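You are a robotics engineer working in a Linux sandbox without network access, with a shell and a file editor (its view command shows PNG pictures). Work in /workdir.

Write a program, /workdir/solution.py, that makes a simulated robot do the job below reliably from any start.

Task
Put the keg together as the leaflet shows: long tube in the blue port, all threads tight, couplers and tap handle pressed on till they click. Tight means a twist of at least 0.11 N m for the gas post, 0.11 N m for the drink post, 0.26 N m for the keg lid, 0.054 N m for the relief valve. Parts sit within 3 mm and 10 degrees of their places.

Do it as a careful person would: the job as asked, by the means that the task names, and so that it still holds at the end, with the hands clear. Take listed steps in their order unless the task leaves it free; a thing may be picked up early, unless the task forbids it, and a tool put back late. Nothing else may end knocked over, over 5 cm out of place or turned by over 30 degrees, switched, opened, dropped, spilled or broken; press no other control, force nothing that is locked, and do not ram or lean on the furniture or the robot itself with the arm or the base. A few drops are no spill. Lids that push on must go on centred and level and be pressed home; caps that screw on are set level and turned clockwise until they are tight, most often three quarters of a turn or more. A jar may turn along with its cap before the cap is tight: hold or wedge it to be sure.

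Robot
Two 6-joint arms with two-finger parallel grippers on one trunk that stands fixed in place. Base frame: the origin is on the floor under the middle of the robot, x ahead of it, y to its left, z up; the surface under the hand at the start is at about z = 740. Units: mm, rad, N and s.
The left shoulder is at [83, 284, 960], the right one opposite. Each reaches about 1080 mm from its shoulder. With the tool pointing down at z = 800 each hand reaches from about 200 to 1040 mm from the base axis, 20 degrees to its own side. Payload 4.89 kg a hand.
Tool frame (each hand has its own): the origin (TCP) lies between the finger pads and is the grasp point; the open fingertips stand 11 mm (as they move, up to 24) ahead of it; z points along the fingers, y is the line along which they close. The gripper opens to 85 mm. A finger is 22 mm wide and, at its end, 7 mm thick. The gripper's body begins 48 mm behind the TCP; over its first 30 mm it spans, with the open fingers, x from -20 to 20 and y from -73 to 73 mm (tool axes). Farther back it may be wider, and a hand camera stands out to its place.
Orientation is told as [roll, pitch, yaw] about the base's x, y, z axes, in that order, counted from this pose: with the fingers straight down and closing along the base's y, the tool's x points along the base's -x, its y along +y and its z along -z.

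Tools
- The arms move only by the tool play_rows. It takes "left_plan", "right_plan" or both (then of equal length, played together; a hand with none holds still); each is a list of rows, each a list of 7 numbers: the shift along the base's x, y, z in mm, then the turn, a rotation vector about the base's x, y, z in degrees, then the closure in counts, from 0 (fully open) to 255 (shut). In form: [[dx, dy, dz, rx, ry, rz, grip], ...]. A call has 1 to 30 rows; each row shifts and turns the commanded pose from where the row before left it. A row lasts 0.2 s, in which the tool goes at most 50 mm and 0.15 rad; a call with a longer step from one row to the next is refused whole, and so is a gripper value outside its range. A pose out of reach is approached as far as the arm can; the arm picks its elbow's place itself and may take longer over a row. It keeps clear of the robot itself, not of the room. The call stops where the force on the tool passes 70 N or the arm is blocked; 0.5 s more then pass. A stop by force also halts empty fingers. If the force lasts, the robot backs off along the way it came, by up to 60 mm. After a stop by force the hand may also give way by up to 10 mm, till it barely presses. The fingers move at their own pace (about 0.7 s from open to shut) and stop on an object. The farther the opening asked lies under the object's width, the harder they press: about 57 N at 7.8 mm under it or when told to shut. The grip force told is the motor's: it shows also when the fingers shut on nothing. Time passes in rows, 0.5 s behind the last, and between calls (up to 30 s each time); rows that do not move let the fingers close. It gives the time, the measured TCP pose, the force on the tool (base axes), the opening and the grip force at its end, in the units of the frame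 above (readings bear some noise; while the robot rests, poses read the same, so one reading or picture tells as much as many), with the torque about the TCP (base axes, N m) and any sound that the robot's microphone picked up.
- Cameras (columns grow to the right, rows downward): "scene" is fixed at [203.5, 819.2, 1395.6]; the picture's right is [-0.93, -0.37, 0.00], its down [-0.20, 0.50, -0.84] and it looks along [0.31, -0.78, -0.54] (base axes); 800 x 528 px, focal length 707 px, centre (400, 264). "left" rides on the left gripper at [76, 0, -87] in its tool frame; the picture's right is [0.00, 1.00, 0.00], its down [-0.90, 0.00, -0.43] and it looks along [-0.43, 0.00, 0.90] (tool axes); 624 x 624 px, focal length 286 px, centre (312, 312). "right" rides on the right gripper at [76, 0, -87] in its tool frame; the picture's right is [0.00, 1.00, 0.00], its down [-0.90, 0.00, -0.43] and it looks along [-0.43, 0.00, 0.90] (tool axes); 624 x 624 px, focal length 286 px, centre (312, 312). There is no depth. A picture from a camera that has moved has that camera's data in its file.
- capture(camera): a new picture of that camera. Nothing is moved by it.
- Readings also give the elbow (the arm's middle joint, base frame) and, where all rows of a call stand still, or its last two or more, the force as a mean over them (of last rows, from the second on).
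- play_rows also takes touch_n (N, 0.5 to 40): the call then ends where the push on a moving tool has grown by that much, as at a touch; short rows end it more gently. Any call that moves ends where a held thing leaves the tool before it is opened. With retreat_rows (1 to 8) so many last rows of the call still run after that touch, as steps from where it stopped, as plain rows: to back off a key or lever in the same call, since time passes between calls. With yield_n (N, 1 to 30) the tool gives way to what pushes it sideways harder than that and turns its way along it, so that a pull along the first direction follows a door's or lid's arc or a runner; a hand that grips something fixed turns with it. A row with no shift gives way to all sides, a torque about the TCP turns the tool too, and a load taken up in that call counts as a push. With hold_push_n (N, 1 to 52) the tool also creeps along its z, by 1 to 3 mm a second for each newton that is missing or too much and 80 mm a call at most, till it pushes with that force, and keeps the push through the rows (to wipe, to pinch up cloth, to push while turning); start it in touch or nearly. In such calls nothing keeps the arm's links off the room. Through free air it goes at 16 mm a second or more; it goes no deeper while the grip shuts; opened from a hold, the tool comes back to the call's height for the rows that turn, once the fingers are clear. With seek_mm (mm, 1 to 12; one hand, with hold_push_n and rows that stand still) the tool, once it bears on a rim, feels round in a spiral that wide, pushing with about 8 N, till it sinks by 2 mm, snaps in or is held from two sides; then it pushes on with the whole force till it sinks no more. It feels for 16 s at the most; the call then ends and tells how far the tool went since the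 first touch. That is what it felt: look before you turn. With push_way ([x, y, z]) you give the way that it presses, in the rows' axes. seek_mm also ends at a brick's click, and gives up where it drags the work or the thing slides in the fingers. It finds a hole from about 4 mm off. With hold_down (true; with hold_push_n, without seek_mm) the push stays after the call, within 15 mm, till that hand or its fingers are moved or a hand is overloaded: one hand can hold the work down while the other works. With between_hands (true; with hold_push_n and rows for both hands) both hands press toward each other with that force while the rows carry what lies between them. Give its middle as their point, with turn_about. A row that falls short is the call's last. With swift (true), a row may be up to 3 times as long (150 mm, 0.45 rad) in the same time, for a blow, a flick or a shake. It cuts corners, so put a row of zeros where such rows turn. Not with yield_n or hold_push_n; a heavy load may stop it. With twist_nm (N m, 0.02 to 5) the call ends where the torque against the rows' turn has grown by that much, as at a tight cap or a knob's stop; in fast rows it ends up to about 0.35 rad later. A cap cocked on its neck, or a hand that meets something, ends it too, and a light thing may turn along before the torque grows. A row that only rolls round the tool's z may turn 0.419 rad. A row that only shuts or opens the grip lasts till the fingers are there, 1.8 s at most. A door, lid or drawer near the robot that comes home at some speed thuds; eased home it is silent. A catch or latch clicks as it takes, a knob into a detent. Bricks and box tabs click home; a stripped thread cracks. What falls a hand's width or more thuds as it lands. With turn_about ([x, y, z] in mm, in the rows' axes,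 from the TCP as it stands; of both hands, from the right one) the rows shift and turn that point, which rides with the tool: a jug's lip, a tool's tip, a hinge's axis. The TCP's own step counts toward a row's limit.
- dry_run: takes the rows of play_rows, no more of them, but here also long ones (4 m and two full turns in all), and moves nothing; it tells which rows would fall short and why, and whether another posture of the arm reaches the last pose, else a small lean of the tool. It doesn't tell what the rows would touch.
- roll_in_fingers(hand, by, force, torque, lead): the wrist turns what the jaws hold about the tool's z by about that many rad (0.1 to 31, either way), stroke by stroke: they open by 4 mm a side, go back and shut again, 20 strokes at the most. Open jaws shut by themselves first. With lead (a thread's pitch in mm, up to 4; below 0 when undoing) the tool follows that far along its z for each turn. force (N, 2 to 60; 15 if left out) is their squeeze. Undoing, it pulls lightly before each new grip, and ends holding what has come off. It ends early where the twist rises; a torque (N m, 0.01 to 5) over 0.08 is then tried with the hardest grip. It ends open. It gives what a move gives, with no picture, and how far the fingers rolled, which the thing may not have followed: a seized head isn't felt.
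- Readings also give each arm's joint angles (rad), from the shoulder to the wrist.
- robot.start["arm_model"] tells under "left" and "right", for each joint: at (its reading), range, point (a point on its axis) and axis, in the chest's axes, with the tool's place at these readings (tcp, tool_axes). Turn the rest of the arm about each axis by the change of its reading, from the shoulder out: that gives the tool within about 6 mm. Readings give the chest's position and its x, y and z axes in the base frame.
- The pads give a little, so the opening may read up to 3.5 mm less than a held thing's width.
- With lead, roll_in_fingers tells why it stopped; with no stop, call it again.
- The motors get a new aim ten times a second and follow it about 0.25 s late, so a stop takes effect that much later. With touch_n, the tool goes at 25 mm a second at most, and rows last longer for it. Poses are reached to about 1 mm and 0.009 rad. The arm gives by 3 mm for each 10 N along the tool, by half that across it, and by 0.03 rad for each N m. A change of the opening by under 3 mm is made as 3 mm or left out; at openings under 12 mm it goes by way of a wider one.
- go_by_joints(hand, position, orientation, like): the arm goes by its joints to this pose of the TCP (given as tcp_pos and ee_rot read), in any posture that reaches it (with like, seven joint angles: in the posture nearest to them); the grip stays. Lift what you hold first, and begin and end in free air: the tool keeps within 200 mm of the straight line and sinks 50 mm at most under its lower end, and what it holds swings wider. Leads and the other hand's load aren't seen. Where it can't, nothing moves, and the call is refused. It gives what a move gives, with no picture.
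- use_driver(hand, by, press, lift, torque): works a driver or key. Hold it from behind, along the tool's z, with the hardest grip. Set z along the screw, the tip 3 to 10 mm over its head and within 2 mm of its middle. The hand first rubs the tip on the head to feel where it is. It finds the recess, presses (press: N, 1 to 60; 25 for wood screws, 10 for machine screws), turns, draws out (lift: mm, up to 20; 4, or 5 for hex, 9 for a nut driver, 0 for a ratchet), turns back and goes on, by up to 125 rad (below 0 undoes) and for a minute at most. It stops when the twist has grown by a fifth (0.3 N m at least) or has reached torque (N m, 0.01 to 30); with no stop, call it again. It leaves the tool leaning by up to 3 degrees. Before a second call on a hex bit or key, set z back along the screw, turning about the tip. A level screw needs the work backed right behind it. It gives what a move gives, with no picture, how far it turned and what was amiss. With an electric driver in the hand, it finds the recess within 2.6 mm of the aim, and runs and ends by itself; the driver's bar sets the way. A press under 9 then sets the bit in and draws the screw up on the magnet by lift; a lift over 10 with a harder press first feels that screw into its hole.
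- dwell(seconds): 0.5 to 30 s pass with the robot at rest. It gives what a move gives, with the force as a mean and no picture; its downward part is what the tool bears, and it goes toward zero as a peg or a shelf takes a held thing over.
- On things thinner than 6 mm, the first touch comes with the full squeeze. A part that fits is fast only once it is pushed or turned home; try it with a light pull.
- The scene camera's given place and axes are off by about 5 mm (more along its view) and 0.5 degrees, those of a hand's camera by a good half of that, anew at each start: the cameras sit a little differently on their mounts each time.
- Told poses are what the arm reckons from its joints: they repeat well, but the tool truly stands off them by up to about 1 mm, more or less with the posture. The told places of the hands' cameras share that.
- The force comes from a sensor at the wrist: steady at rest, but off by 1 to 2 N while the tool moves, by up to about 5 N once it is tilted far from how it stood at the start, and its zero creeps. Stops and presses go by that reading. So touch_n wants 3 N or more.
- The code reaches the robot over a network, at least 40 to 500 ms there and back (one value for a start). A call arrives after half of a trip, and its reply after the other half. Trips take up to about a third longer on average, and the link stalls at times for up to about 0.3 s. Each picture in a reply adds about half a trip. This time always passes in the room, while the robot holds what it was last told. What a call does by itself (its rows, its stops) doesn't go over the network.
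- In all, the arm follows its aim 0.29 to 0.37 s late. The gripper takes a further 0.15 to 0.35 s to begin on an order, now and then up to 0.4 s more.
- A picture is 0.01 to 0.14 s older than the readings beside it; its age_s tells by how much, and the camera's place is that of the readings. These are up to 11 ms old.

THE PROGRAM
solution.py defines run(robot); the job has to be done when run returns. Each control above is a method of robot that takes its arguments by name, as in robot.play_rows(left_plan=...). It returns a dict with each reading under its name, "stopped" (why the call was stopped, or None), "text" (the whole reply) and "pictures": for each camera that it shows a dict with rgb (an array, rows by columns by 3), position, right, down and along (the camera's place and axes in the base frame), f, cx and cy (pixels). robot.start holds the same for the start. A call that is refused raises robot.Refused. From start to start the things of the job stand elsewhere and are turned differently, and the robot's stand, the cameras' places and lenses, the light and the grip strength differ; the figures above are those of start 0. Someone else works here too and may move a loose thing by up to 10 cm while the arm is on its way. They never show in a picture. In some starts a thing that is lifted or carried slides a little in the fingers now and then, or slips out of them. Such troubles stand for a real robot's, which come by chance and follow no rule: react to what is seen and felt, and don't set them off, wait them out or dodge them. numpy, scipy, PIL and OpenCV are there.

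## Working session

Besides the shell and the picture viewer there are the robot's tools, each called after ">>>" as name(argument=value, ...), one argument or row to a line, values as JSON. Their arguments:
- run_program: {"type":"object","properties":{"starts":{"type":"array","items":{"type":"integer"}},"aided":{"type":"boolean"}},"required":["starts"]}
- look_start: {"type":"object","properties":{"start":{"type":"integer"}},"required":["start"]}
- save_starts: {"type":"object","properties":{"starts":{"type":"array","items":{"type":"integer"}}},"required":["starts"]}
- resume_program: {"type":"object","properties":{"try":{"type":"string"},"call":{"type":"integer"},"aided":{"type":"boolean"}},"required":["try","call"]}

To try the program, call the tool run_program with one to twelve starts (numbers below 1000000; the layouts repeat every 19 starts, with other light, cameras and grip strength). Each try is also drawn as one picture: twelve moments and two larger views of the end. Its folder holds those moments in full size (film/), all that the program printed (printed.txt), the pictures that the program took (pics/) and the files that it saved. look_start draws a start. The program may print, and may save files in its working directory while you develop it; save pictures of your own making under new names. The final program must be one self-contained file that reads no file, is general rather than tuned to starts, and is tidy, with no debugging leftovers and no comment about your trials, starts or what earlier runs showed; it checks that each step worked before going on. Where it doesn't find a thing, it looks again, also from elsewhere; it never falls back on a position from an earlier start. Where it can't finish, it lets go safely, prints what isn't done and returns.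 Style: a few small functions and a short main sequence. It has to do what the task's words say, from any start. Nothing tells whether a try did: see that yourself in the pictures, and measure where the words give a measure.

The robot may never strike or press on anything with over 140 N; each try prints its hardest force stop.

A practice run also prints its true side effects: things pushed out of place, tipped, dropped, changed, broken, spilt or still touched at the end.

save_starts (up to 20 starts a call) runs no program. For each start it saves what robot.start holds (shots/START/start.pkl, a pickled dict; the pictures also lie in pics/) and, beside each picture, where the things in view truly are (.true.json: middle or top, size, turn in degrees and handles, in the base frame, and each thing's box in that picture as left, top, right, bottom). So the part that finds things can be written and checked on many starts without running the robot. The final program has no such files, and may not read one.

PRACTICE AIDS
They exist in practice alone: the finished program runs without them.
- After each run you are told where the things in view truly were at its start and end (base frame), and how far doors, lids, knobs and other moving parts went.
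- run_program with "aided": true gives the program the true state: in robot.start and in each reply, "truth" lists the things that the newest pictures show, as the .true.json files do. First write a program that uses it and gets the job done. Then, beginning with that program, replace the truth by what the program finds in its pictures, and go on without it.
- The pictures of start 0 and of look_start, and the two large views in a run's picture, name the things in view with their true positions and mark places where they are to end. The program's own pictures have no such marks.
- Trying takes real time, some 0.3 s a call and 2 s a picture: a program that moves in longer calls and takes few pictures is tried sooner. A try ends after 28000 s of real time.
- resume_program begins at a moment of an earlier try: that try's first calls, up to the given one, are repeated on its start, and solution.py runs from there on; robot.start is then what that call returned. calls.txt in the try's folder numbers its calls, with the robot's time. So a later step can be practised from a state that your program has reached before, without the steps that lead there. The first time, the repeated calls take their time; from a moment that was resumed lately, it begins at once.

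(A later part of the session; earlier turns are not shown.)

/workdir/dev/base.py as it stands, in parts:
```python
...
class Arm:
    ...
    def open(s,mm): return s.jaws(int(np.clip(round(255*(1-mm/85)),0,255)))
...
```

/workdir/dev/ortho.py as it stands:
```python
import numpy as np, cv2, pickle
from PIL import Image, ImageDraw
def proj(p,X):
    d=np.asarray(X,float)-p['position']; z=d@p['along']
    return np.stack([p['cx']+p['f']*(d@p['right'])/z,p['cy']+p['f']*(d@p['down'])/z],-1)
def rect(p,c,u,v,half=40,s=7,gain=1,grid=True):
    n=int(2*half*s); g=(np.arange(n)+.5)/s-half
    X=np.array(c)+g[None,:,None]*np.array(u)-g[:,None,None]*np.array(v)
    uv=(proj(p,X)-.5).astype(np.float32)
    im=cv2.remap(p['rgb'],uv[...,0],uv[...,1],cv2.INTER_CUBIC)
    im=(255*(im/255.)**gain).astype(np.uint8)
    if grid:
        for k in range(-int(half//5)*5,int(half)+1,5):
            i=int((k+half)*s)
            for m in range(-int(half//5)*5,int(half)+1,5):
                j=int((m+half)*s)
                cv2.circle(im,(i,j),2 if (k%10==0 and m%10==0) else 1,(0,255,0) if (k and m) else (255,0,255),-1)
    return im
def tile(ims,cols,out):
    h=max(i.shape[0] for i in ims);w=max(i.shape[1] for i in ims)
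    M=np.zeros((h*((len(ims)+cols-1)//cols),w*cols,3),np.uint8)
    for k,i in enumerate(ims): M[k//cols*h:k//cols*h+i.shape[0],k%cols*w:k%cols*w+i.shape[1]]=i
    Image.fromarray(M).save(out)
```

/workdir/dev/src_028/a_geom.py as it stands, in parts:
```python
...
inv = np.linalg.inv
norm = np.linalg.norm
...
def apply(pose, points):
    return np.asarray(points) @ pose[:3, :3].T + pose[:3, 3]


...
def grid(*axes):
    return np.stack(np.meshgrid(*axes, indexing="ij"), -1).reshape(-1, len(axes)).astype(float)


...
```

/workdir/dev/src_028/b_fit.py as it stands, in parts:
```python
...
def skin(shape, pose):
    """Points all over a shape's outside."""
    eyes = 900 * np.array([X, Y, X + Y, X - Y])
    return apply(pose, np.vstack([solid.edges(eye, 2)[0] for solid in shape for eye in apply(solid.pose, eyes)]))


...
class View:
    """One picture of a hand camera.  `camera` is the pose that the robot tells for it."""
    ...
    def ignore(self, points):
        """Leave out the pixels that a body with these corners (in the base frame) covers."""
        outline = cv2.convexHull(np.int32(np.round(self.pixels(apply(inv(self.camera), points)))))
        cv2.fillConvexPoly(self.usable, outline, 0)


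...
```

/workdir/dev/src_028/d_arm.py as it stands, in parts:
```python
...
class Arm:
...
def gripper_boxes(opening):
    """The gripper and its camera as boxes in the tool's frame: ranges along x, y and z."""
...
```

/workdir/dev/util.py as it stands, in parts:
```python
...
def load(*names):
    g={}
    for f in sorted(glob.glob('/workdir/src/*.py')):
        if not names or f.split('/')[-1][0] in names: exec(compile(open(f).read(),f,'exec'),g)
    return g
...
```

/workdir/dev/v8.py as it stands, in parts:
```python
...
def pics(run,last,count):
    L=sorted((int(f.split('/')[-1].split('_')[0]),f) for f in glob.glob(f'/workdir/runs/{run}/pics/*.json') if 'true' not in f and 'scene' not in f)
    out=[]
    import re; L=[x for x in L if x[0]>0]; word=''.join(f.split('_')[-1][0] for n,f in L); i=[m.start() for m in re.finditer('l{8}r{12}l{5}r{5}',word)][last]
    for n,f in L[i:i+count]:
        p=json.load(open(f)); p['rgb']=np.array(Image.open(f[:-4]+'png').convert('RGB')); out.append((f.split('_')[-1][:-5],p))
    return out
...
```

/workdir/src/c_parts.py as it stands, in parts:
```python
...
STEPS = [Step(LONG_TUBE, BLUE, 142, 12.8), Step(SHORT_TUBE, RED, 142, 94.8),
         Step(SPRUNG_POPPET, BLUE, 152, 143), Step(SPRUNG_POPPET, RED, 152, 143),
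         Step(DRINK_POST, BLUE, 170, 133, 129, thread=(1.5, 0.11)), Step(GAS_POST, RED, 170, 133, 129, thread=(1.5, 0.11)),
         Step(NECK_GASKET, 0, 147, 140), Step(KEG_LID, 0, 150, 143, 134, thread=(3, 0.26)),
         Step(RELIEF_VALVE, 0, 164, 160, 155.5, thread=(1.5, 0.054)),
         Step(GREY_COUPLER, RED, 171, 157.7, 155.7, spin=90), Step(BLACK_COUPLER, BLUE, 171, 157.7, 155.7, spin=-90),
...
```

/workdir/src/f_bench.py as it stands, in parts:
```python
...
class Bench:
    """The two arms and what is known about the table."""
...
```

```bash
cd /workdir; cat src/g_work.py; cat dev/y_common.py dev/y2.py; cat dev/v8.py dev/w0.py; ls runs
```

```text
# ---------------------------------------------------------------- fetching a part

def spot_again(part, view, loyalty):
    """Correct a part's pose from a close view.

    A lying part is taken to point another way than it seemed to if that suits the view better by more than `loyalty`.
    """
    kind, guesses = part.kind, [(loyalty, part.pose)]
    if not stands(part.pose):
        guesses += [(0, laid(kind, rest, kind.mark(part.pose), heading(part.pose[:3, 2]) + yaw))
                    for rest in kind.rests + kind.falls if not stands(rest) for yaw in range(0, 360, 45 if kind.round else 180)]
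    fits = []
    for bonus, guess in guesses:
        pose, agreement = refine_on_table(kind, guess, [view], (3, 3))
        fits.append((bonus + agreement + pointing(kind, pose, [view]), agreement, pose))
    _, agreement, part.pose = max(fits, key=lambda result: result[0])
    log("pre", kind, part.pose, agreement, view, fits)
    if agreement < SEEN:
        raise Trouble(f"the {kind.name} is not where it was seen")


def approach(arm, part, tool, width):
    """Bring the open fingers round a part, looking on the way.  Tells whether it lies as the grasp was planned for."""
    points, planned = skin(part.kind.shape, np.eye(4)), part.pose
    clear = apply(planned, points)[:, 2].max() - apply(tool, [0, 0, reach_of_tips(width)])[2] + 8
    arm.jaws(width + GAPE)
    arm.travel(tool @ shift(z=-HOVER))
    for back in (HOVER, clear + 35, clear, 0):
        goal = part.pose @ inv(planned) @ tool
        arm.lower(raised(goal, tool[2, 3] - goal[2, 3]) @ shift(z=-back), part.kind.name)
        spot_again(part, arm.look(), 0.01 if back == HOVER else 0.15)
        if norm(apply(part.pose, points) - apply(planned, points), axis=1).max() > 7:
            arm.move(tool @ shift(z=-HOVER))
            return False
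    return True


def grasp(arm, part, pose, width):
    """Close the fingers on a part that is at this pose; they draw it to their middle."""
    arm.jaws(width - SQUEEZE)
    log("grasp", part.kind, arm)
    if not arm.grips() or arm.width > width + 3:
        raise Trouble(f"the fingers missed the {part.kind.name}")
    part.arm, part.grip = arm, inv(arm.pose) @ pose
    part.grip[1, 3] -= apply(part.grip, [0, 0, part.kind.length / 2])[1] + part.kind.wall


def put_down(bench, part, elsewhere=False):
    """Set a held part on the table: at the pose noted for it, or else at the freest spot where its arm has room."""
    arm, middle, heights = part.arm, part.kind.mark(part.pose), spread_out(bench.heights(but=part), 3)
    spots = bench.free_spots(skin(part.kind.shape, part.pose) - middle)
    for spot in spots if elsewhere else [middle, *spots]:
        pose = shift(*(spot - middle)[:2]) @ part.pose
        tool = raised(pose, 3) @ inv(part.grip)
        hand = apply(tool, gripper_points(round(arm.width + GAPE)))
        if is_clear(hand, heights) and arm_is_clear(arm, tool, heights) and arm.can_travel(tool):
            part.pose = pose
            break
    arm.travel(raised(part.pose, 45) @ inv(part.grip))
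    arm.feel(raised(part.pose, -10) @ inv(part.grip), 4, pace=2)
    part.arm = None
    arm.withdraw()


def make_room(bench, part):
    """Move a part that cannot be taken properly to where there is more room."""
    choice = choose(bench, part, pinches)
    if choice is None:
        raise Trouble(f"there is no room for a hand at the {part.kind.name}")
    arm, tool, width = choice
    if approach(arm, part, tool, width):
        arm.jaws(width - SQUEEZE)
        while arm.squeeze < 15 and arm.counts < 255:
            arm.jaws(arm.width - SQUEEZE)
        log("grasp", part.kind, arm)
        if not arm.grips():
            raise Trouble(f"the fingers missed the {part.kind.name}")
        part.arm, part.grip = arm, inv(arm.pose) @ part.pose
        arm.move(arm.pose @ shift(z=-30), pace=15)
        put_down(bench, part, elsewhere=True)


def pick_up(bench, part):
    """Lift a part off the table."""
    bench.duds.append(copy.copy(part))
    for _ in range(6):
        bench.park()
        choice = choose(bench, part, grasps)
        if choice is None:
            make_room(bench, part)
            continue
        arm, tool, width = choice
        if approach(arm, part, tool, width):
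            grasp(arm, part, part.pose, width)
            bench.duds.pop()
            return arm.move(raised(arm.pose, 30), pace=15)
    raise Trouble(f"the {part.kind.name} does not stay in one place")


def check_grip(part, views, slide=2.0):
    """See how the part sits in the fingers, where it may have turned or slid by about so far."""
    arm, kind = part.arm, part.kind
    pads = [0, 0, reach_of_tips(arm.width) - 5]

    def grip(x):
        return shift(*x[:3]) @ about(pads, turn(Y, x[3]) @ turn(X, x[4])) @ part.grip @ turn(Z, x[5])

    x, agreement = search(kind.shape, views, lambda x, view: inv(view.camera) @ arm.pose @ grip(x),
                          [2, 1, slide + 0.01, 1 + slide, kind.sway + 0.01, 0.01 if kind.round else 4],
                          (2, 1.5, 1.5 * slide, 3 * slide, kind.sway))
    log("held", part, x, agreement, views[-1], grip(x))
    if agreement < SEEN or not arm.grips():
        raise Trouble(f"the {kind.name} is not in the fingers as it should be")
    part.grip = grip(x)


def hand_over(bench, step, part):
    """Pass a part that is held from the side to the other hand, which takes it by its top."""
    kind, giver = part.kind, part.arm
    taker, spot = bench.other(giver), bench.free_spots()[0]
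    taker.jaws(kind.top[1] + GAPE)
    offer = shift(*spot[:2], CRUISE) @ turn(Z, 90 * taker.side) @ turn(Y, 45)
    offer = offer @ turn(Z, -heading(inv(part.grip)[:3, 2]))
    giver.move(raised(giver.pose, CRUISE - giver.pose[2, 3]))
    giver.move(offer @ inv(part.grip))
    check_grip(part, [giver.look()])
    pose = giver.pose @ part.grip
    ways = [way for way in takings(kind, part.grip) if taker.solve(pose @ way) is not None
            and taker.solve(seat(bench, step, inv(way), step.rests)) is not None]
    if not ways:
        raise Trouble(f"the other hand cannot take the {kind.name}")
    way = min(ways, key=lambda way: (pose @ way)[0, 0])
    clear, views = kind.length - kind.top[0] + 6, []
    taker.move(pose @ way @ shift(z=-clear - 100))
    for aside, back in ((45, clear + 50), (0, clear)):
        taker.move(pose @ way @ shift(-aside, 0, -back))
        views.append(taker.look())
    pose, agreement = refine(kind.shape, pose, views, [1.5, 1.5, 1.5, 0.02, 0.02, 0.02], (2.5, 2.5, 2.5))
    log("offer", kind, step_between(giver.pose @ part.grip, pose), agreement, views[-1], pose)
    if agreement < SEEN:
        raise Trouble(f"the {kind.name} is not seen in the fingers")
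    taker.move(pose @ way @ shift(z=-clear))
    taker.lower(pose @ way, kind.name)
    grasp(taker, part, pose, kind.top[1])
    part.pose = tool_down(spot) @ part.grip
    part.pose[2, 3] = TABLE
    giver.withdraw()


def let_go(bench):
    """Take the hands away, and put what one of them holds back on the table."""
    held = {part.arm: part for part in bench.loose if part.arm and part.arm.grips()}
    for arm in bench.arms:
        if arm not in held:
            arm.withdraw()
    for part in held.values():
        put_down(bench, part)


# ---------------------------------------------------------------- putting it on the keg

def seat(bench, step, grip, height):
    """The tool's pose that holds a step's part over its place, with its foot at this height."""
    pose = bench.keg @ step.pose(height)
    if not step.kind.spouted:
        pose = pose @ turn(Z, -heading(-(pose @ inv(grip))[:3, 0]))
    return pose @ inv(grip)


def follow_keg(bench, views, screen=()):
    """Correct the keg's pose from close views."""
    keg, agreement = refine([*bench.built, *screen], bench.keg, views, [2, 2, 0.01, 1e-4, 1e-4, 0.02],
                            (2.5, 2.5, 0, 0, 0, 0.06))
    log("keg", step_between(bench.keg, keg), agreement)
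    if agreement < KEG_SEEN:
        raise Trouble("the keg is not where it was seen")
    bench.keg = keg


def hover(bench, step, part, slide):
    """Hold the part over a step's place and look at both."""
    part.arm.travel(seat(bench, step, part.grip, step.meets + 15), 0)
    view = part.arm.look()
    check_grip(part, [view], slide)
    pose = spun(part.kind, part.arm.pose @ part.grip, [view])
    part.grip = inv(part.arm.pose) @ pose
    view.ignore(skin(part.kind.shape, pose))
    follow_keg(bench, [view])


def plumb(bench, step, part):
    """Set a part that hangs far out of the fingers upright over its place.  The other hand looks from the side, with the keg as its measure."""
    arm, helper = part.arm, bench.other(part.arm)
    helper.jaws(85)
    helper.travel(tool_down([arm.pose[0, 3], arm.pose[1, 3] + 135 * helper.side, CRUISE], -90 * helper.side) @ turn(Y, -40))
    for slide in (2, 1):
        view = helper.look()
        for box in gripper_boxes(arm.width):
            view.ignore(apply(arm.pose, grid(*box)))
        keg, agreement = refine(bench.built, bench.keg, [view], [2, 2, 1, 1e-4, 1e-4, 0.01], (2.5, 2.5))
        log("side", step_between(bench.keg, keg), agreement)
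        view.camera = bench.keg @ inv(keg) @ view.camera
        check_grip(part, [arm.look(), view], slide)
        arm.move(seat(bench, step, part.grip, step.meets + 15))
    helper.park()


def touch_off(bench, step, part):
    """Touch the keg's flat top with the part's foot, which tells how far the part reaches out of the fingers."""
    arm, aside = part.arm, shift(*bench.keg[:3, :3] @ [-step.x, -58 if step.spin < 0 else 58, 0])
    arm.travel(aside @ seat(bench, step, part.grip, step.meets + 15), 0)
    arm.lower(aside @ seat(bench, step, part.grip, KEG_TOP + 12), "keg")
    if not arm.feel(aside @ seat(bench, step, part.grip, KEG_TOP - 10), 4, pace=2):
        raise Trouble(f"the {part.kind.name} does not touch the keg")
    gap = (arm.pose @ part.grip)[2, 3] - TABLE - KEG_TOP
    log("gap", gap)
    part.grip = shift(z=gap) @ part.grip


def peck(bench, step, part):
    """Feel down to the part's rest; where it catches on a rim, try a little to each side.  Tells whether it is in."""
    arm, height = part.arm, step.meets + 2
    for radius, angle in [(0, 0), *itertools.product((0.9, 1.8), (0, 180, 60, 240, 120, 300))]:
        aside = shift(*apply(turn(Z, angle), radius * X))
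        arm.move(aside @ seat(bench, step, part.grip, height + 2), pace=10)
        arm.feel(aside @ seat(bench, step, part.grip, step.rests - 2), 4, pace=2)
        height = (arm.pose @ part.grip)[2, 3] - TABLE
        log("down", step, arm.pose @ part.grip, bench)
        if height < step.rests + (4.5 if part.kind.wall or part.kind.sway else 3):
            return True
    return False


def set_down(bench, step, part):
    """Lower the part on to its place till it rests there, and let go."""
    arm, kind = part.arm, part.kind
    arm.travel(seat(bench, step, part.grip, step.meets + 15))
    for _ in range(2):
        hover(bench, step, part, 2)
        if kind.sway:
            plumb(bench, step, part)
        elif kind.shape[0].outline[:, 0].max() < 20:
            touch_off(bench, step, part)
            hover(bench, step, part, 0)
        if peck(bench, step, part):
            arm.jaws(kind.top[1] + GAPE)
            bench.seated = placed(kind.shape, step.pose(step.rests), drawn=False)
            return bench.loose.remove(part)
    raise Trouble(f"the {kind.name} does not go into its place")


def inspect(bench, arm, step, height):
    """Look from two sides whether a step's part stands in its place at this height.  Gives its pose on the keg."""
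    kind, views = step.kind, []
    top = TABLE + step.rests + kind.length
    for yaw in (0, 90 * arm.side):
        arm.travel(tool_down([*apply(bench.keg, [step.x, 0, 0])[:2], top + 45], yaw), 0)
        views.append(arm.look())
    follow_keg(bench, views, placed(kind.shape, step.pose(height), drawn=False))
    shape, spin = kind.shape + placed(bench.built, inv(step.pose(height)), drawn=False), 0 if kind.round else 0.3
    pose, agreement = refine(shape, bench.keg @ step.pose(height), views, [1, 1, 3, 0.02, 0.02, spin + 1e-3], (0, 0, 3, 0, 0, spin))
    pose = spun(kind, pose, views)
    miss = step_between(step.pose(height), inv(bench.keg) @ pose)
    log("inspect", step, miss, agreement, views, shape, pose, bench)
    if agreement < SEEN and not bench.fast:
        bench.seated = []
    if agreement < SEEN or norm(miss[:2]) > 3 or pose[2, 2] < 0.99:
        raise Trouble(f"the {kind.name} does not sit in its place")
    return inv(bench.keg) @ pose


def screw(bench, arm, step, height):
    """Turn a part from this height down its thread.  The lid stops short of the end, where it would take the keg along."""
    kind, pitch, tool = step.kind, step.thread[0], seat(bench, step, inv(from_above(step.kind)), height)
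    arm.travel(raised(tool, kind.length - kind.top[0] + 6), 0)
    arm.lower(tool, kind.name)
    angle = 2 * np.pi * (height - step.home) / pitch + (-0.7 if kind is KEG_LID else 12)
    while angle > 0.3:
        reply = arm.read(arm.robot.roll_in_fingers(hand=arm.name, by=float(angle), force=25, torque=0.08, lead=pitch))
        angle -= reply["fingers rolled"]
        if reply["fingers rolled"] < 0.1 or reply["stopped"] and kind is not KEG_LID:
            break
    arm.jaws(kind.top[1] + GAPE)


def tighten(bench, arm, step):
    """Twist a part slowly; tells whether it has borne well over what counts as tight.  The hand presses the keg down."""
    kind, enough, rest = step.kind, 1.3 * step.thread[1] + 0.025, [[0, 0, 0, 0, 0, 0, 255]] * 3
    arm.lower(seat(bench, step, inv(from_above(kind)), step.home), kind.name)
    arm.read(arm.robot.dwell(seconds=0.5))
    slack, seen = arm.torque, []
    arm.jaws(0)
    arm.play([[0, 0, -1.5, 0, 0, 0, 255]] * 2 + rest)
    for _ in range(70):
        arm.play([[0, 0, 0, 0, 0, -1.2, 255]] + rest)
        tight = arm.torque - slack > enough
        seen.append(arm.torque - slack)
        if tight:
            break
    log("twist", kind.name, len(seen), seen[-12:])
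    arm.jaws(kind.top[1] + GAPE)
    return tight


def swivel(bench, arm, step, pose):
    """Turn a part that rests on the keg at this pose till its spout points the way it should."""
    kind, goal = step.kind, bench.keg @ step.pose(pose[2, 3])
    way = min((from_above(kind, yaw) for yaw in (0, 180)), key=lambda way: (goal @ way)[0, 0])
    tool = goal @ turn(Z, heading(pose[:3, 0]) - step.spin) @ way
    arm.travel(raised(tool, kind.length - kind.top[0] + 6), 0)
    arm.lower(tool, kind.name)
    arm.jaws(kind.top[1] - SQUEEZE)
    arm.move(goal @ way)
    arm.jaws(kind.top[1] + GAPE)


def press(bench, arm, step):
    """Press a part with the shut fingertips; tells whether it clicked."""
    top = tool_down(apply(bench.keg, [step.x, 0, step.rests + step.kind.length + reach_of_tips(0)]))
    arm.travel(raised(top, 10), 0)
    arm.jaws(0)
    arm.sounds.clear()
    arm.feel(raised(top, -6), 4, pace=2)
    for _ in range(20):
        if "snap" in arm.sounds or arm.force[2] > 54:
            break
        arm.play([[0, 0, -0.75, 0, 0, 0, 255]] * 2 + [[0, 0, 0, 0, 0, 0, 255]] * 2)
    log("press", arm.force, arm.pose[2, 3] - top[2, 3])
    arm.move(raised(top, 15), pace=10)
    arm.jaws(step.kind.top[1] + GAPE)
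    return "snap" in arm.sounds


def bring(bench, step):
    """Fetch a step's part and set it on the keg, unless it is there.  Gives the arm that is to go on with it."""
    part = next((part for part in bench.loose if part.kind is step.kind), None)
    if bench.seated or part is None:
        return bench.arms[int(apply(bench.keg, [step.x, 0, 0])[1] < 0)]
    pick_up(bench, part)
    if not stands(part.pose):
        hand_over(bench, step, part)
    set_down(bench, step, part)
    return part.arm


def fasten(bench, arm, step):
    """Screw or press a part home, if it needs that, and see that it is there."""
    pose = inspect(bench, arm, step, step.home if bench.fast else step.rests)
    for tries_left in (4, 3, 2, 1, 0):
        if bench.fast or step.home == step.rests:
            break
        if not tries_left:
            raise Trouble(f"the {step.kind.name} does not {'get tight' if step.thread else 'click'}")
        if step.thread:
            screw(bench, arm, step, step.rests if pose[2, 3] > step.rests - 1.2 else max(pose[2, 3], step.home))
            bench.fast = tighten(bench, arm, step)
        elif step.kind.spouted and abs(heading(pose[:3, 0]) - step.spin) > 3.5:
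            swivel(bench, arm, step, pose)
        else:
            bench.fast = press(bench, arm, step)
        pose = inspect(bench, arm, step, step.home)
    if abs(pose[2, 3] - step.home) > 2.8:
        bench.seated, bench.fast = [], False
        raise Trouble(f"the {step.kind.name} is not home")
    bench.built += placed(step.kind.shape, shift(step.x, 0, step.home) @ turn(Z, heading(pose[:3, 0])))
    bench.seated, bench.fast = [], False


def run(robot):
    bench, to_do = Bench(robot), list(STEPS)
    for attempt in range(ATTEMPTS + 1):
        try:
            let_go(bench)
            if not to_do or attempt == ATTEMPTS:
                break
            bench.survey([step.kind for step in to_do[bool(bench.seated):]], attempt)
            while to_do:
                fasten(bench, bring(bench, to_do[0]), to_do[0])
                to_do.pop(0)
        except (Trouble, robot.Refused) as trouble:
            print("Trouble:", trouble)
            log("trouble", str(trouble))
    print("Not done: " + ", ".join(step.kind.name for step in to_do) if to_do else "The keg is put together.")

import pickle,time,traceback
from PIL import Image
np.set_printoptions(precision=2,suppress=True,linewidth=200)
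TRUTH={}
NAMES={'long tube':'long dip tube','short tube':'short gas tube','poppet':'sprung poppet','gasket':'neck gasket','lid':'keg lid'}
def note(r):
    t=r.get('truth')
    if isinstance(t,dict): t=t.get('things',t)
    seen={}
    for x in t or []: seen.setdefault(x['name'],[]).append(x)
    for n,l in seen.items():
        if n=='sprung poppet' and len(l)==1 and n in TRUTH:
            old=TRUTH[n]; TRUTH[n]=l+[o for o in old if norm(np.subtract(o['centre'],l[0]['centre']))>15][:1]
        else: TRUTH[n]=l
PICS=[]
import builtins
LOG=open('log.txt','w')
def say(*a): builtins.print(*a,file=LOG,flush=True)
class Spy:
    def __init__(s,r): s.r=r; s.start=r.start; s.Refused=r.Refused; s.n=0; s.t=0; s.w={'left':85,'right':85}; note(r.start)
    def __getattr__(s,k):
        def f(**a):
            r=getattr(s.r,k)(**a); s.n+=1; note(r); s.t=r.get('t',s.t); s.w={h:r.get(h+'_gripper_width',s.w[h]) for h in s.w}
            extra=[l for l in r['text'].split('\n') if not l.startswith(('left_','right_','t:','chest','left joints','right joints','truth','pictures','hardest press'))]
            if k=='capture': PICS.append((s.n,a['camera'],None,s.w.get(a['camera'])))
            elif extra and 'changed by as much as was asked' not in extra[0] or len(extra)>1: say('   #%d'%s.n,k,*[e[:300] for e in extra])
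            return r
        return f
NP=[0]
def overlay(view,shape,pose,tag,half=80,s=3,gain=.7):
    pose=inv(view.camera)@pose
    pts,t=visible_edges(shape,inv(pose)[:3,3],3.5*np.linalg.norm(pose[:3,3])/view.focal)
    if not len(pts): return
    uv=view.pixels(apply(pose,pts)); c=(uv.min(0)+uv.max(0))/2
    M=np.array([[s,0,half*s-c[0]*s],[0,s,half*s-c[1]*s]],float)
    im=cv2.warpAffine(view.rgb,M,(2*half*s,2*half*s),flags=cv2.INTER_CUBIC)
    im=(255*(im/255.)**gain).astype(np.uint8)
    ok=sample(view.usable,uv[None])[0]>0
    for p,k in zip(uv,ok): cv2.circle(im,tuple(np.round((p-c+half)*s).astype(int)),1,(0,255,0) if k else (255,0,255),-1)
    NP[0]+=1; Image.fromarray(im).save('o%03d_%s.jpg'%(NP[0],tag.replace(' ','_')),quality=88)
def true_error(kind,pose):
    p=skin(kind.shape,pose); c=(p.min(0)+p.max(0))/2
    l=TRUTH.get(NAMES.get(kind.name,kind.name),[])
    return min((np.subtract(t['centre'],c) for t in l),key=norm,default=np.full(3,np.nan))
RB=[None]; FITS=[]
def tr(kind,bench=None,at=None):
    l=TRUTH.get(NAMES.get(kind.name,kind.name),[])
    if not l: return 'none'
    t=l[0] if at is None else min(l,key=lambda t:norm(np.subtract(t['centre'],at)))
    return 'T %s z%s tilt %s yaw %s'%(np.round(apply(inv(bench.keg),t['centre'])[:2],1) if bench else t['centre'],np.subtract(t['foot_top_z'],740),t['tilt'],t['yaw'])
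def deg(x): return np.array(x)*[1,1,1,57.3,57.3,57.3]
def log(tag,*a):
    p=lambda *x: say('#%d t%d'%(RB[0].n,RB[0].t),tag,*x)
    if tag=='found':
        k,f=a; p(k.name,[(round(float(m),3),round(float(norm(true_error(k,q))))) if np.isfinite(true_error(k,q)[0]) else round(float(m),3) for m,q in f[:3]])
    elif tag=='pre':
        k,pose,s,v,fits=a; FITS.append((RB[0].n,'table',k.name,[RB[0].n],pose)); p(k.name,'%.2f'%s,true_error(k,pose),'margin %.2f'%(max(r[0] for r in fits)-max([r[0] for r in fits if r[2][:3,2]@pose[:3,2]<.8],default=0))); overlay(v,k.shape,pose,'pre_'+k.name)
    elif tag=='grasp': p(a[0].name,a[1].name,'w',a[1].width,'gf',a[1].squeeze,'lean %.0f'%np.degrees(np.arccos(-a[1].pose[2,2])))
    elif tag=='held':
        part,x,s,v,g=a; FITS.append((RB[0].n,'held',part.kind.name,[RB[0].n],part.arm.pose@g,part.arm.pose,part.grip)); p(part.kind.name,x,'%.2f'%s,true_error(part.kind,part.arm.pose@g),'tilt %.1f'%np.degrees(np.arccos((part.arm.pose@g)[2,2])),tr(part.kind,None,part.arm.pose[:3,3])); overlay(v,part.kind.shape,part.arm.pose@g,'held_'+part.kind.name)
    elif tag=='offer':
        k,d,s,v,pose=a; p(k.name,deg(d),'%.2f'%s,true_error(k,pose)); overlay(v,k.shape,pose,'offer_'+k.name)
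    elif tag in('keg','side'): p(deg(a[0])[[0,1,2,5] if tag=='side' else [0,1,5]],'%.2f'%a[1])
    elif tag in('down','seek'): p(a[0].kind.name,apply(inv(a[2].keg),a[1][:3,3])-[a[0].x,0,a[0].rests])
    elif tag=='inspect':
        st,d,s,V,shape,pose,b=a; FITS.append((RB[0].n,'keg',st.kind.name,[q[0] for q in PICS[-2:]],pose,b.keg,STEPS.index(st))); p(st.kind.name,deg(d),'%.2f'%s,tr(st.kind,b,pose[:3,3]))
        for v in V: overlay(v,shape,pose,'insp_'+st.kind.name)
    else: p(*[np.round(x,3) if not isinstance(x,str) else x for x in a])
_run=run
def run(robot):
    RB[0]=robot=Spy(robot)
    try: _run(robot)
    except Exception: print(traceback.format_exc()[-200:]); say(traceback.format_exc())
    pickle.dump(FITS,open('fits.pkl','wb'))
    pickle.dump((PICS,TRUTH,{k:v for k,v in robot.start.items() if k!='pictures'}),open('data.pkl','wb'))
# rebuild the bench of a survey from saved pictures: v8.py run last_call first_step width
import os; os.environ['OMP_NUM_THREADS']=os.environ['OPENBLAS_NUM_THREADS']='1'
from util import *
import cv2; cv2.setNumThreads(1)
from PIL import Image
g=load(); g['log']=lambda *a:print(a[1].name,[(round(float(m),3),a[1].mark(p)[:2].round().tolist(),'SL'[not g['stands'](p)]) for m,p in a[2][:3]]) if a[0]=='found' else None; globals().update(g)
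def pics(run,last,count):
    L=sorted((int(f.split('/')[-1].split('_')[0]),f) for f in glob.glob(f'/workdir/runs/{run}/pics/*.json') if 'true' not in f and 'scene' not in f)
    out=[]
    import re; L=[x for x in L if x[0]>0]; word=''.join(f.split('_')[-1][0] for n,f in L); i=[m.start() for m in re.finditer('l{8}r{12}l{5}r{5}',word)][last]
    for n,f in L[i:i+count]:
        p=json.load(open(f)); p['rgb']=np.array(Image.open(f[:-4]+'png').convert('RGB')); out.append((f.split('_')[-1][:-5],p))
    return out
S=pickle.load(open('/workdir/shots/0/start.pkl','rb'))
class Rb: start=S
if __name__=='__main__':
    run,last,first=sys.argv[1],int(sys.argv[2]),int(sys.argv[3]); P=pics(run,last,30)
    M=np.eye(4); M[:3,:3]=Rotation.from_matrix(np.array([[0,1,0],[-.9,0,-.43],[-.43,0,.9]]).T).as_matrix(); M[:3,3]=76,0,-87
    def look(a):
        c,p=P.pop(0); assert c==a.name; v=View(p); tool=v.camera@inv(M)
        for box in gripper_boxes(float(sys.argv[4]) if c=='left' else float(sys.argv[5]))[:-2]: v.ignore(apply(tool,grid(*box)))
        return v
    Arm.look=look; Arm.travel=Arm.park=lambda *a:None
    b=Bench(Rb)
    for s in STEPS[:first]: b.built+=placed(s.kind.shape,s.pose(s.home))
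    b.survey([s.kind for s in STEPS[first:]],1)
    pickle.dump((b.keg,b.mat,b.ground,[(p.kind.name,p.pose) for p in b.loose],first),open(f'/tmp/bench_{run}_{last}.pkl','wb'))
    print([(p.kind.name,p.pose[:3,3].round().tolist(),stands(p.pose)) for p in b.loose][-5:])
import os; os.environ['OMP_NUM_THREADS']=os.environ['OPENBLAS_NUM_THREADS']='1'
from util import *
import cv2; cv2.setNumThreads(1)
from PIL import Image
g=load(); g['log']=lambda *a:None; globals().update(g)
np.set_printoptions(precision=2,suppress=True,linewidth=200)
K={s.kind.name:s.kind for s in STEPS}
MM=np.eye(4); MM[:3,:3]=Rotation.from_matrix(np.array([[0,1,0],[-.9,0,-.43],[-.43,0,.9]]).T).as_matrix(); MM[:3,3]=76,0,-87
class Run:
    def __init__(s,run):
        s.d=f'/workdir/runs/{run}'; s.P,s.T,s.S=pickle.load(open(s.d+'/data.pkl','rb')); s.F=pickle.load(open(s.d+'/fits.pkl','rb'))
        L=sorted((int(f.split('/')[-1].split('_')[0]),f) for f in glob.glob(s.d+'/pics/*.json') if 'true' not in f and 'scene' not in f)
        L=[x for x in L if x[0]>0]; assert len(L)==len(s.P),(len(L),len(s.P))
        s.files={p[0]:(f,p[3]) for p,(n,f) in zip(s.P,L)}
    def view(s,n):
        f,w=s.files[n]; p=json.load(open(f)); p['rgb']=np.array(Image.open(f[:-4]+'png').convert('RGB')); v=View(p); v.rgb=p['rgb']; v.tool=v.camera@inv(MM); v.width=w
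        for box in gripper_boxes(w)[:-2]: v.ignore(apply(v.tool,grid(*box)))
        return v
def show(items,out,half=80,s=2):
    ims=[]
    for view,shape,pose in items:
        pose=inv(view.camera)@pose
        pts,t=visible_edges(shape,inv(pose)[:3,3],3.5*np.linalg.norm(pose[:3,3])/view.focal)
        uv=view.pixels(apply(pose,pts)); c=(uv.min(0)+uv.max(0))/2
        M=np.array([[s,0,half*s-c[0]*s],[0,s,half*s-c[1]*s]],float)
        im=cv2.warpAffine(view.rgb,M,(2*half*s,2*half*s),flags=cv2.INTER_CUBIC); im=(255*(im/255.)**.7).astype(np.uint8)
        for p in uv: cv2.circle(im,tuple(np.round((p-c+half)*s).astype(int)),1,(0,255,0),-1)
        ims.append(im)
    while len(ims)%4: ims.append(ims[0]*0)
    Image.fromarray(np.vstack([np.hstack(ims[i:i+4]) for i in range(0,len(ims),4)])).save(out,quality=88)
import re
def calibrated(R):
    c=R.d+'/mounts.pkl'
    if not os.path.exists(c):
        ns=[p[0] for p in R.P]; V=[R.view(n) for n in ns[:30]]; Kg=find_keg([study(v) for v in V[:20]]); out={}
        for n,vs in (('left',V[20:25]),('right',V[25:30])):
            place=lambda x,v: inv(v.camera@twist(x[:6]))@Kg@twist([x[6],x[7],0,0,0,x[8]])
            sp=[3,3,3,.006,.006,.006,5,5,.05]
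            x,_=fit(KEG[:1],vs,place,sp,(16,12,*WIDE)); x,s=search(KEG,vs,place,sp,(3,3,4,0,0,0,3,3,.05),WIDE,x); out[n]=twist(x[:6])
        pickle.dump(out,open(c,'wb'))
    M=pickle.load(open(c,'rb')); raw=R.view; cam={p[0]:p[1] for p in R.P}
    def view(n):
        v=raw(n); v.camera=v.camera@M[cam[n]]; return v
    R.view=view; return R
002_start4
003_start9
004_start9
005_start9
006_start0
007_start13
008_start0
008_start1
008_start2
008_start3
008_start4
008_start5
009_start26
009_start27
009_start28
009_start31
009_start33
009_start34
009_start35
009_start36
010_start0
011_start0
012_start0
013_start0
014_start0
015_start0
016_start0
016_start10
016_start11
016_start6
016_start7
016_start8
017_start0
017_start6
017_start7
018_start0
018_start6
018_start7
018_start8
019_start8
020_start0
020_start6
020_start7
020_start8
021_start0
021_start40
021_start41
021_start6
022_start6
023_start6
024_start39
024_start40
024_start41
024_start42
024_start43
024_start47
024_start50
024_start51
024_start52
024_start53
024_start54
024_start55
025_start39
025_start40
025_start41
025_start55
026_start39
026_start4
026_start5
026_start55
027_start10
027_start11
027_start9
028_start12
028_start13
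028_start14
028_start15
029_start24
029_start66
029_start67
029_start68
```

```bash
cd /workdir; ls dev shots; ls runs/029_start24 | grep -v '^o' | head -20; ls runs/029_start24/pics | head -12; cat dev/util.py dev/py dev/ed.py; ls shots/5 shots/5/pics; df -h /workdir | tail -1
```

```text
dev:
base.py
base0.py
build.sh
ed.py
groups.pkl
groups.py
lay.py
mont.py
ortho.py
py
rh.py
src_020
src_025
src_028
t1.py
t1.txt
t10.py
t11.py
t12.py
t2.py
t2.txt
t3.py
t4.py
t5.py
t6.py
t7.py
t8.py
t9.py
tune.py
u1.py
u2.py
u3.py
u4.py
util.py
v1.py
v10.py
v2.py
v3.py
v4.py
v5.py
v6.py
v7.py
v8.py
v9.py
w0.py
why.py
x1.py
x2.py
x3.py
x4.py
x5.py
x6.py
x_common.py
y1.py
y2.py
y3.py
y4.py
y5.py
y_common.py
z_drop.py

shots:
0
1
10
11
12
13
14
15
16
17
18
2
3
4
5
6
7
8
9
calls.txt
data.pkl
film
film.png
fits.pkl
log.txt
mounts.pkl
pics
printed.txt
solution.py
000_left.json
000_left.png
000_right.json
000_right.png
000_scene.json
000_scene.png
010_left.json
010_left.png
013_left.json
013_left.png
016_left.json
016_left.png
import sys,pickle,glob,json,time
sys.path.insert(0,'/workdir/dev')
from ortho import tile,rect
import numpy as np
np.set_printoptions(precision=2,suppress=True,linewidth=160)
def load(*names):
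    g={}
    for f in sorted(glob.glob('/workdir/src/*.py')):
        if not names or f.split('/')[-1][0] in names: exec(compile(open(f).read(),f,'exec'),g)
    return g
def overlay(g,view,shape,pose,half=60,s=4,gain=.7,centre=None):
    import cv2
    pts,t=g['visible_edges'](shape,g['inv'](pose)[:3,3],2.5*np.linalg.norm(pose[:3,3])/view.focal)
    uv=view.pixels(g['apply'](pose,pts)); c=(uv.min(0)+uv.max(0))/2 if centre is None else np.array(centre)
    M=np.array([[s,0,half*s-c[0]*s],[0,s,half*s-c[1]*s]],float)
    im=cv2.warpAffine(view.rgb,M,(2*half*s,2*half*s),flags=cv2.INTER_CUBIC)
    im=(255*(im/255.)**gain).astype(np.uint8)
    ok=g['sample'](view.usable,uv[None])[0]>0
    for p,k in zip(uv,ok): cv2.circle(im,tuple(np.round((p-c+half)*s).astype(int)),1,(0,255,0) if k else (255,0,255),-1)
    return im
def datasets(): return sorted(glob.glob('/workdir/runs/00[89]_*/data.pkl'))
def dataset(g,f,calib=True):
    import os
    D,T=pickle.load(open(f,'rb')); V=[]
    for d in D:
        v=g['View'](d[2]); v.tool=g['shift'](*d[3]); v.tool[:3,:3]=d[4]; v.tag,v.hand=d[:2]; v.usable=g['beside_the_gripper'](v,d[5]); V.append(v)
    if calib:
        c=f.replace('data.pkl','cal.pkl')
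        if not os.path.exists(c):
            k=[t for t in T if t['name']=='small keg'][0]; K=g['shift'](*k['centre'][:2],740)@g['turn'](g['Z'],k['yaw']); out={}
            for n in('left','right'):
                place=lambda x,v: g['inv'](v.camera@g['twist'](x[:6]))@K@g['twist']([x[6],x[7],0,0,0,x[8]])
                x,s=g['fit'](g['KEG'],[v for v in V if v.hand==n and v.tag=='keg'],place,[3,3,3,.006,.006,.006,5,5,.05],spans=(12,10,8,6,4,3,2,1.5,1.5))
                out[n]=g['twist'](x[:6])
            pickle.dump(out,open(c,'wb'))
        cal=pickle.load(open(c,'rb'))
        for v in V: v.camera=v.camera@cal[v.hand]
    return V,T
def replay(g,f):
    """survey views of a y1 data file, calibrated (cached)"""
    import os
    P,T,S=pickle.load(open(f,'rb'))
    class Rb: start=S
    arms={n:g['Arm'](Rb,n) for n in('left','right')}; V={n:[] for n in arms}
    for n,cam,pic,rd in P:
        a=arms[cam]; v=g['View'](pic); M=np.eye(4); M[:3,:3]=g['Rotation'].from_matrix(np.array([[0,1,0],[-.9,0,-.43],[-.43,0,.9]]).T).as_matrix(); M[:3,3]=76,0,-87; a.pose=v.tool=v.camera@np.linalg.inv(M); v.hand=cam
        for box in g['gripper_boxes'](a.width)[:-2]: v.ignore(g['apply'](a.pose,g['grid'](*box)))
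        V[cam].append(v)
    c=f.replace('data.pkl','cal.pkl')
    if not os.path.exists(c):
        k=T['small keg'][0]; K=g['shift'](*k['centre'][:2],740)@g['turn'](g['Z'],k['yaw']); out={}
        for n in V:
            place=lambda x,v: g['inv'](v.camera@g['twist'](x[:6]))@K@g['twist']([x[6],x[7],0,0,0,x[8]])
            x,s=g['fit'](g['KEG'],V[n][-5:],place,[3,3,3,.006,.006,.006,5,5,.05],g['WIDE'])
            out[n]=g['twist'](x[:6]),K@g['twist']([x[6],x[7],0,0,0,x[8]])
        pickle.dump(out,open(c,'wb'))
    cal=pickle.load(open(c,'rb')); far=[]
    for n in V:
        arms[n].mount,arms[n].keg=cal[n]
        for v in V[n]: v.camera=v.camera@cal[n][0]
        far+=[g['study'](v) for v in V[n][:-5]]
    for v in far: v.ignore(g['skin'](g['KEG'][:1],cal['left'][1]))
    return far,T,arms
def shots(g,run,mounts=None):
    """all views of a y2 run by call number; calibrated from the first survey"""
    import os
    f=f'/workdir/runs/{run}/data.pkl'; P,T,S=pickle.load(open(f,'rb')); V={}
    M=np.eye(4); M[:3,:3]=g['Rotation'].from_matrix(np.array([[0,1,0],[-.9,0,-.43],[-.43,0,.9]]).T).as_matrix(); M[:3,3]=76,0,-87
    for n,cam,pic,rd in P:
        v=g['View'](pic); v.tool=v.camera@np.linalg.inv(M); v.hand=cam; v.n=n; v.width=rd.get('width',40) if isinstance(rd,dict) else rd; V[n]=v
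        for box in g['gripper_boxes'](v.width)[:-2]: v.ignore(g['apply'](v.tool,g['grid'](*box)))
    L=list(V.values()); c=f.replace('data.pkl','cal.pkl')
    if not os.path.exists(c):
        out={}; K=g['find_keg']([g['study'](v) for v in L[:20]])
        for n,vs in (('left',L[20:25]),('right',L[25:30])):
            place=lambda x,v: g['inv'](v.camera@g['twist'](x[:6]))@K@g['twist']([x[6],x[7],0,0,0,x[8]])
            x,s=g['fit'](g['KEG'],vs,place,[3,3,3,.006,.006,.006,5,5,.05],g['WIDE'])
            out[n]=g['twist'](x[:6]),K@g['twist']([x[6],x[7],0,0,0,x[8]])
        pickle.dump(out,open(c,'wb'))
    cal=pickle.load(open(c,'rb'))
    for v in L: v.camera=v.camera@cal[v.hand][0]
    return V,T,cal
#!/bin/bash
cd /workdir/dev; PYTHONPATH=.:$PYTHONPATH exec python3 "$@"
def edit(f,*pairs):
    f=f if '/' in f else '/workdir/src/'+f
    s=open(f).read()
    for a,b in zip(pairs[::2],pairs[1::2]):
        assert a in s,(f,a)
        s=s.replace(a,b)
    open(f,'w').write(s)
shots/5:
pics
start.pkl

shots/5/pics:
000_left.json
000_left.png
000_left.true.json
000_right.json
000_right.png
000_right.true.json
000_scene.json
000_scene.png
000_scene.true.json
/dev/vda        252G   15G   67G  18% /
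```

```bash
cd /workdir; python3 - <<'E'
import json
t=json.load(open('shots/5/pics/000_scene.true.json'))
t=t.get('things',t) if isinstance(t,dict) else t
for x in t: print({k:v for k,v in x.items() if k not in('box',)})
E
cat > dev/s1.py <<'E'
# offline survey regression: s1.py attempt run...
import os; os.environ['OMP_NUM_THREADS']=os.environ['OPENBLAS_NUM_THREADS']='1'
from util import *
import cv2,re; cv2.setNumThreads(1)
from PIL import Image
g=load(); FOUND={}
g['log']=lambda *a:FOUND.__setitem__(a[1].name,a[2]) if a[0]=='found' else None; globals().update(g)
from v8 import pics,Rb
NAMES={'long tube':'long dip tube','short tube':'short gas tube','poppet':'sprung poppet','gasket':'neck gasket','lid':'keg lid'}
def truth(layout):
    T={}
    for c in('left','right','scene'):
        t=json.load(open(f'/workdir/shots/{layout}/pics/000_{c}.true.json')); t=t.get('things',t) if isinstance(t,dict) else t
        for x in t:
            l=T.setdefault(x['name'],[])
            if all(norm(np.subtract(o['centre'],x['centre']))>5 for o in l): l.append(x)
    return T
M=np.eye(4); M[:3,:3]=Rotation.from_matrix(np.array([[0,1,0],[-.9,0,-.43],[-.43,0,.9]]).T).as_matrix(); M[:3,3]=76,0,-87
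def survey(run,attempt):
    P=pics(run,0,30)
    def look(a):
        c,p=P.pop(0); assert c==a.name; v=View(p); tool=v.camera@inv(M)
        for box in gripper_boxes(85)[:-2]: v.ignore(apply(tool,grid(*box)))
        return v
    Arm.look=look; Arm.travel=Arm.park=lambda *a:None
    b=Bench(Rb); b.survey([s.kind for s in STEPS],attempt); return b
if __name__=='__main__':
  for run in sys.argv[2:]:
    t0=time.time(); lay=int(run.split('start')[1])%19; T=truth(lay)
    try: b=survey(run,int(sys.argv[1]))
    except Exception as e: print(run,'ERR',repr(e)); continue
    out=[]
    for name,f in FOUND.items():
        k=next(s.kind for s in STEPS if s.kind.name==name); l=T.get(NAMES.get(name,name),[])
        def err(p):
            q=skin(k.shape,p); c=(q.min(0)+q.max(0))/2
            return min([norm(np.subtract(t['centre'],c)) for t in l],default=-1)
        e=[(m,err(p)) for m,p in f]; n=1+(name=='poppet')
        good=[m for m,d in e if d<5]; bad=[m for m,d in e if d>=12]
        ratio=(good[n-1] if len(good)>=n else 0)/max(bad+[.012])
        if ratio<1.5 or any(d>=5 for m,d in e[:n]): out.append('%s %s'%(name,[(round(float(m),3),round(float(d))) for m,d in e[:3]]))
    print(run,'L%d'%lay,'%ds'%(time.time()-t0),'; '.join(out),flush=True)
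E
timeout 500 dev/py s1.py 0 029_start24 026_start5
```

```text
{'name': 'small keg', 'centre': [528.0, -95.0, 813.0], 'size': [177.0, 177.0, 147.0], 'yaw': -94.0, 'tilt': 0, 'foot_top_z': [740.0, 887.0]}
{'name': 'short gas tube', 'centre': [319.0, 23.0, 769.0], 'size': [14.0, 14.0, 57.0], 'yaw': 72.0, 'tilt': 0, 'foot_top_z': [740.0, 797.0]}
{'name': 'sprung poppet', 'centre': [623.0, 94.0, 753.0], 'size': [9.0, 9.0, 27.0], 'yaw': -39.0, 'tilt': 0, 'foot_top_z': [740.0, 767.0]}
{'name': 'long dip tube', 'centre': [544.0, 82.0, 813.0], 'size': [14.0, 14.0, 139.0], 'yaw': -102.0, 'tilt': 0, 'foot_top_z': [744.0, 883.0]}
{'name': 'sprung poppet', 'centre': [596.0, 132.0, 753.0], 'size': [9.0, 9.0, 27.0], 'yaw': 167.0, 'tilt': 0, 'foot_top_z': [740.0, 767.0]}
{'name': 'neck gasket', 'centre': [420.0, -244.0, 745.0], 'size': [48.0, 48.0, 10.0], 'yaw': -8.0, 'tilt': 0, 'foot_top_z': [740.0, 750.0]}
{'name': 'gas post', 'centre': [533.0, 188.0, 751.0], 'size': [23.0, 27.0, 42.0], 'yaw': 113.0, 'tilt': 93, 'foot_top_z': [739.0, 764.0]}
{'name': 'gas coupler', 'centre': [334.0, -127.0, 753.0], 'size': [31.0, 46.0, 44.0], 'yaw': -131.0, 'tilt': 94, 'foot_top_z': [730.0, 775.0]}
{'name': 'drink post', 'centre': [334.0, 69.0, 751.0], 'size': [23.0, 27.0, 42.0], 'yaw': 152.0, 'tilt': 93, 'foot_top_z': [739.0, 764.0]}
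{'name': 'tap coupler', 'centre': [651.0, -261.0, 750.0], 'size': [31.0, 66.0, 55.0], 'yaw': 147.0, 'tilt': 95, 'foot_top_z': [725.0, 775.0]}
{'name': 'keg lid', 'centre': [458.0, -334.0, 755.0], 'size': [57.0, 57.0, 30.0], 'yaw': -23.0, 'tilt': 0, 'foot_top_z': [740.0, 770.0]}
{'name': 'relief valve', 'centre': [610.0, -358.0, 750.0], 'size': [20.0, 20.0, 25.0], 'yaw': -89.0, 'tilt': 90, 'foot_top_z': [740.0, 760.0]}
{'name': 'tap handle', 'centre': [351.0, -303.0, 750.0], 'size': [22.0, 22.0, 52.0], 'yaw': -9.0, 'tilt': 87, 'foot_top_z': [738.0, 762.0]}
{'name': 'end panel', 'centre': [550.0, -436.0, 844.0], 'size': [6.0, 90.0, 197.0], 'yaw': -90.0, 'tilt': 0, 'foot_top_z': [746.0, 943.0]}
{'name': 'end panel', 'centre': [550.0, -472.0, 844.0], 'size': [6.0, 90.0, 197.0], 'yaw': -90.0, 'tilt': 0, 'foot_top_z': [746.0, 943.0]}
{'name': 'short divider', 'centre': [428.0, -436.0, 771.0], 'size': [6.0, 90.0, 50.0], 'yaw': -90.0, 'tilt': 0, 'foot_top_z': [746.0, 796.0]}
029_start24 L5 45s gas coupler [(0.104, 7), (0.085, 11), (0.021, 335)]; tap coupler [(0.121, 6), (0.085, 30)]; gas post [(0.031, 14), (0.022, 233), (0.021, 522)]
026_start5 L5 50s gas coupler [(0.111, 7), (0.09, 11), (0.019, 331)]; tap coupler [(0.126, 6), (0.088, 28)]; gas post [(0.029, 14), (0.021, 232), (0.018, 522)]
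```

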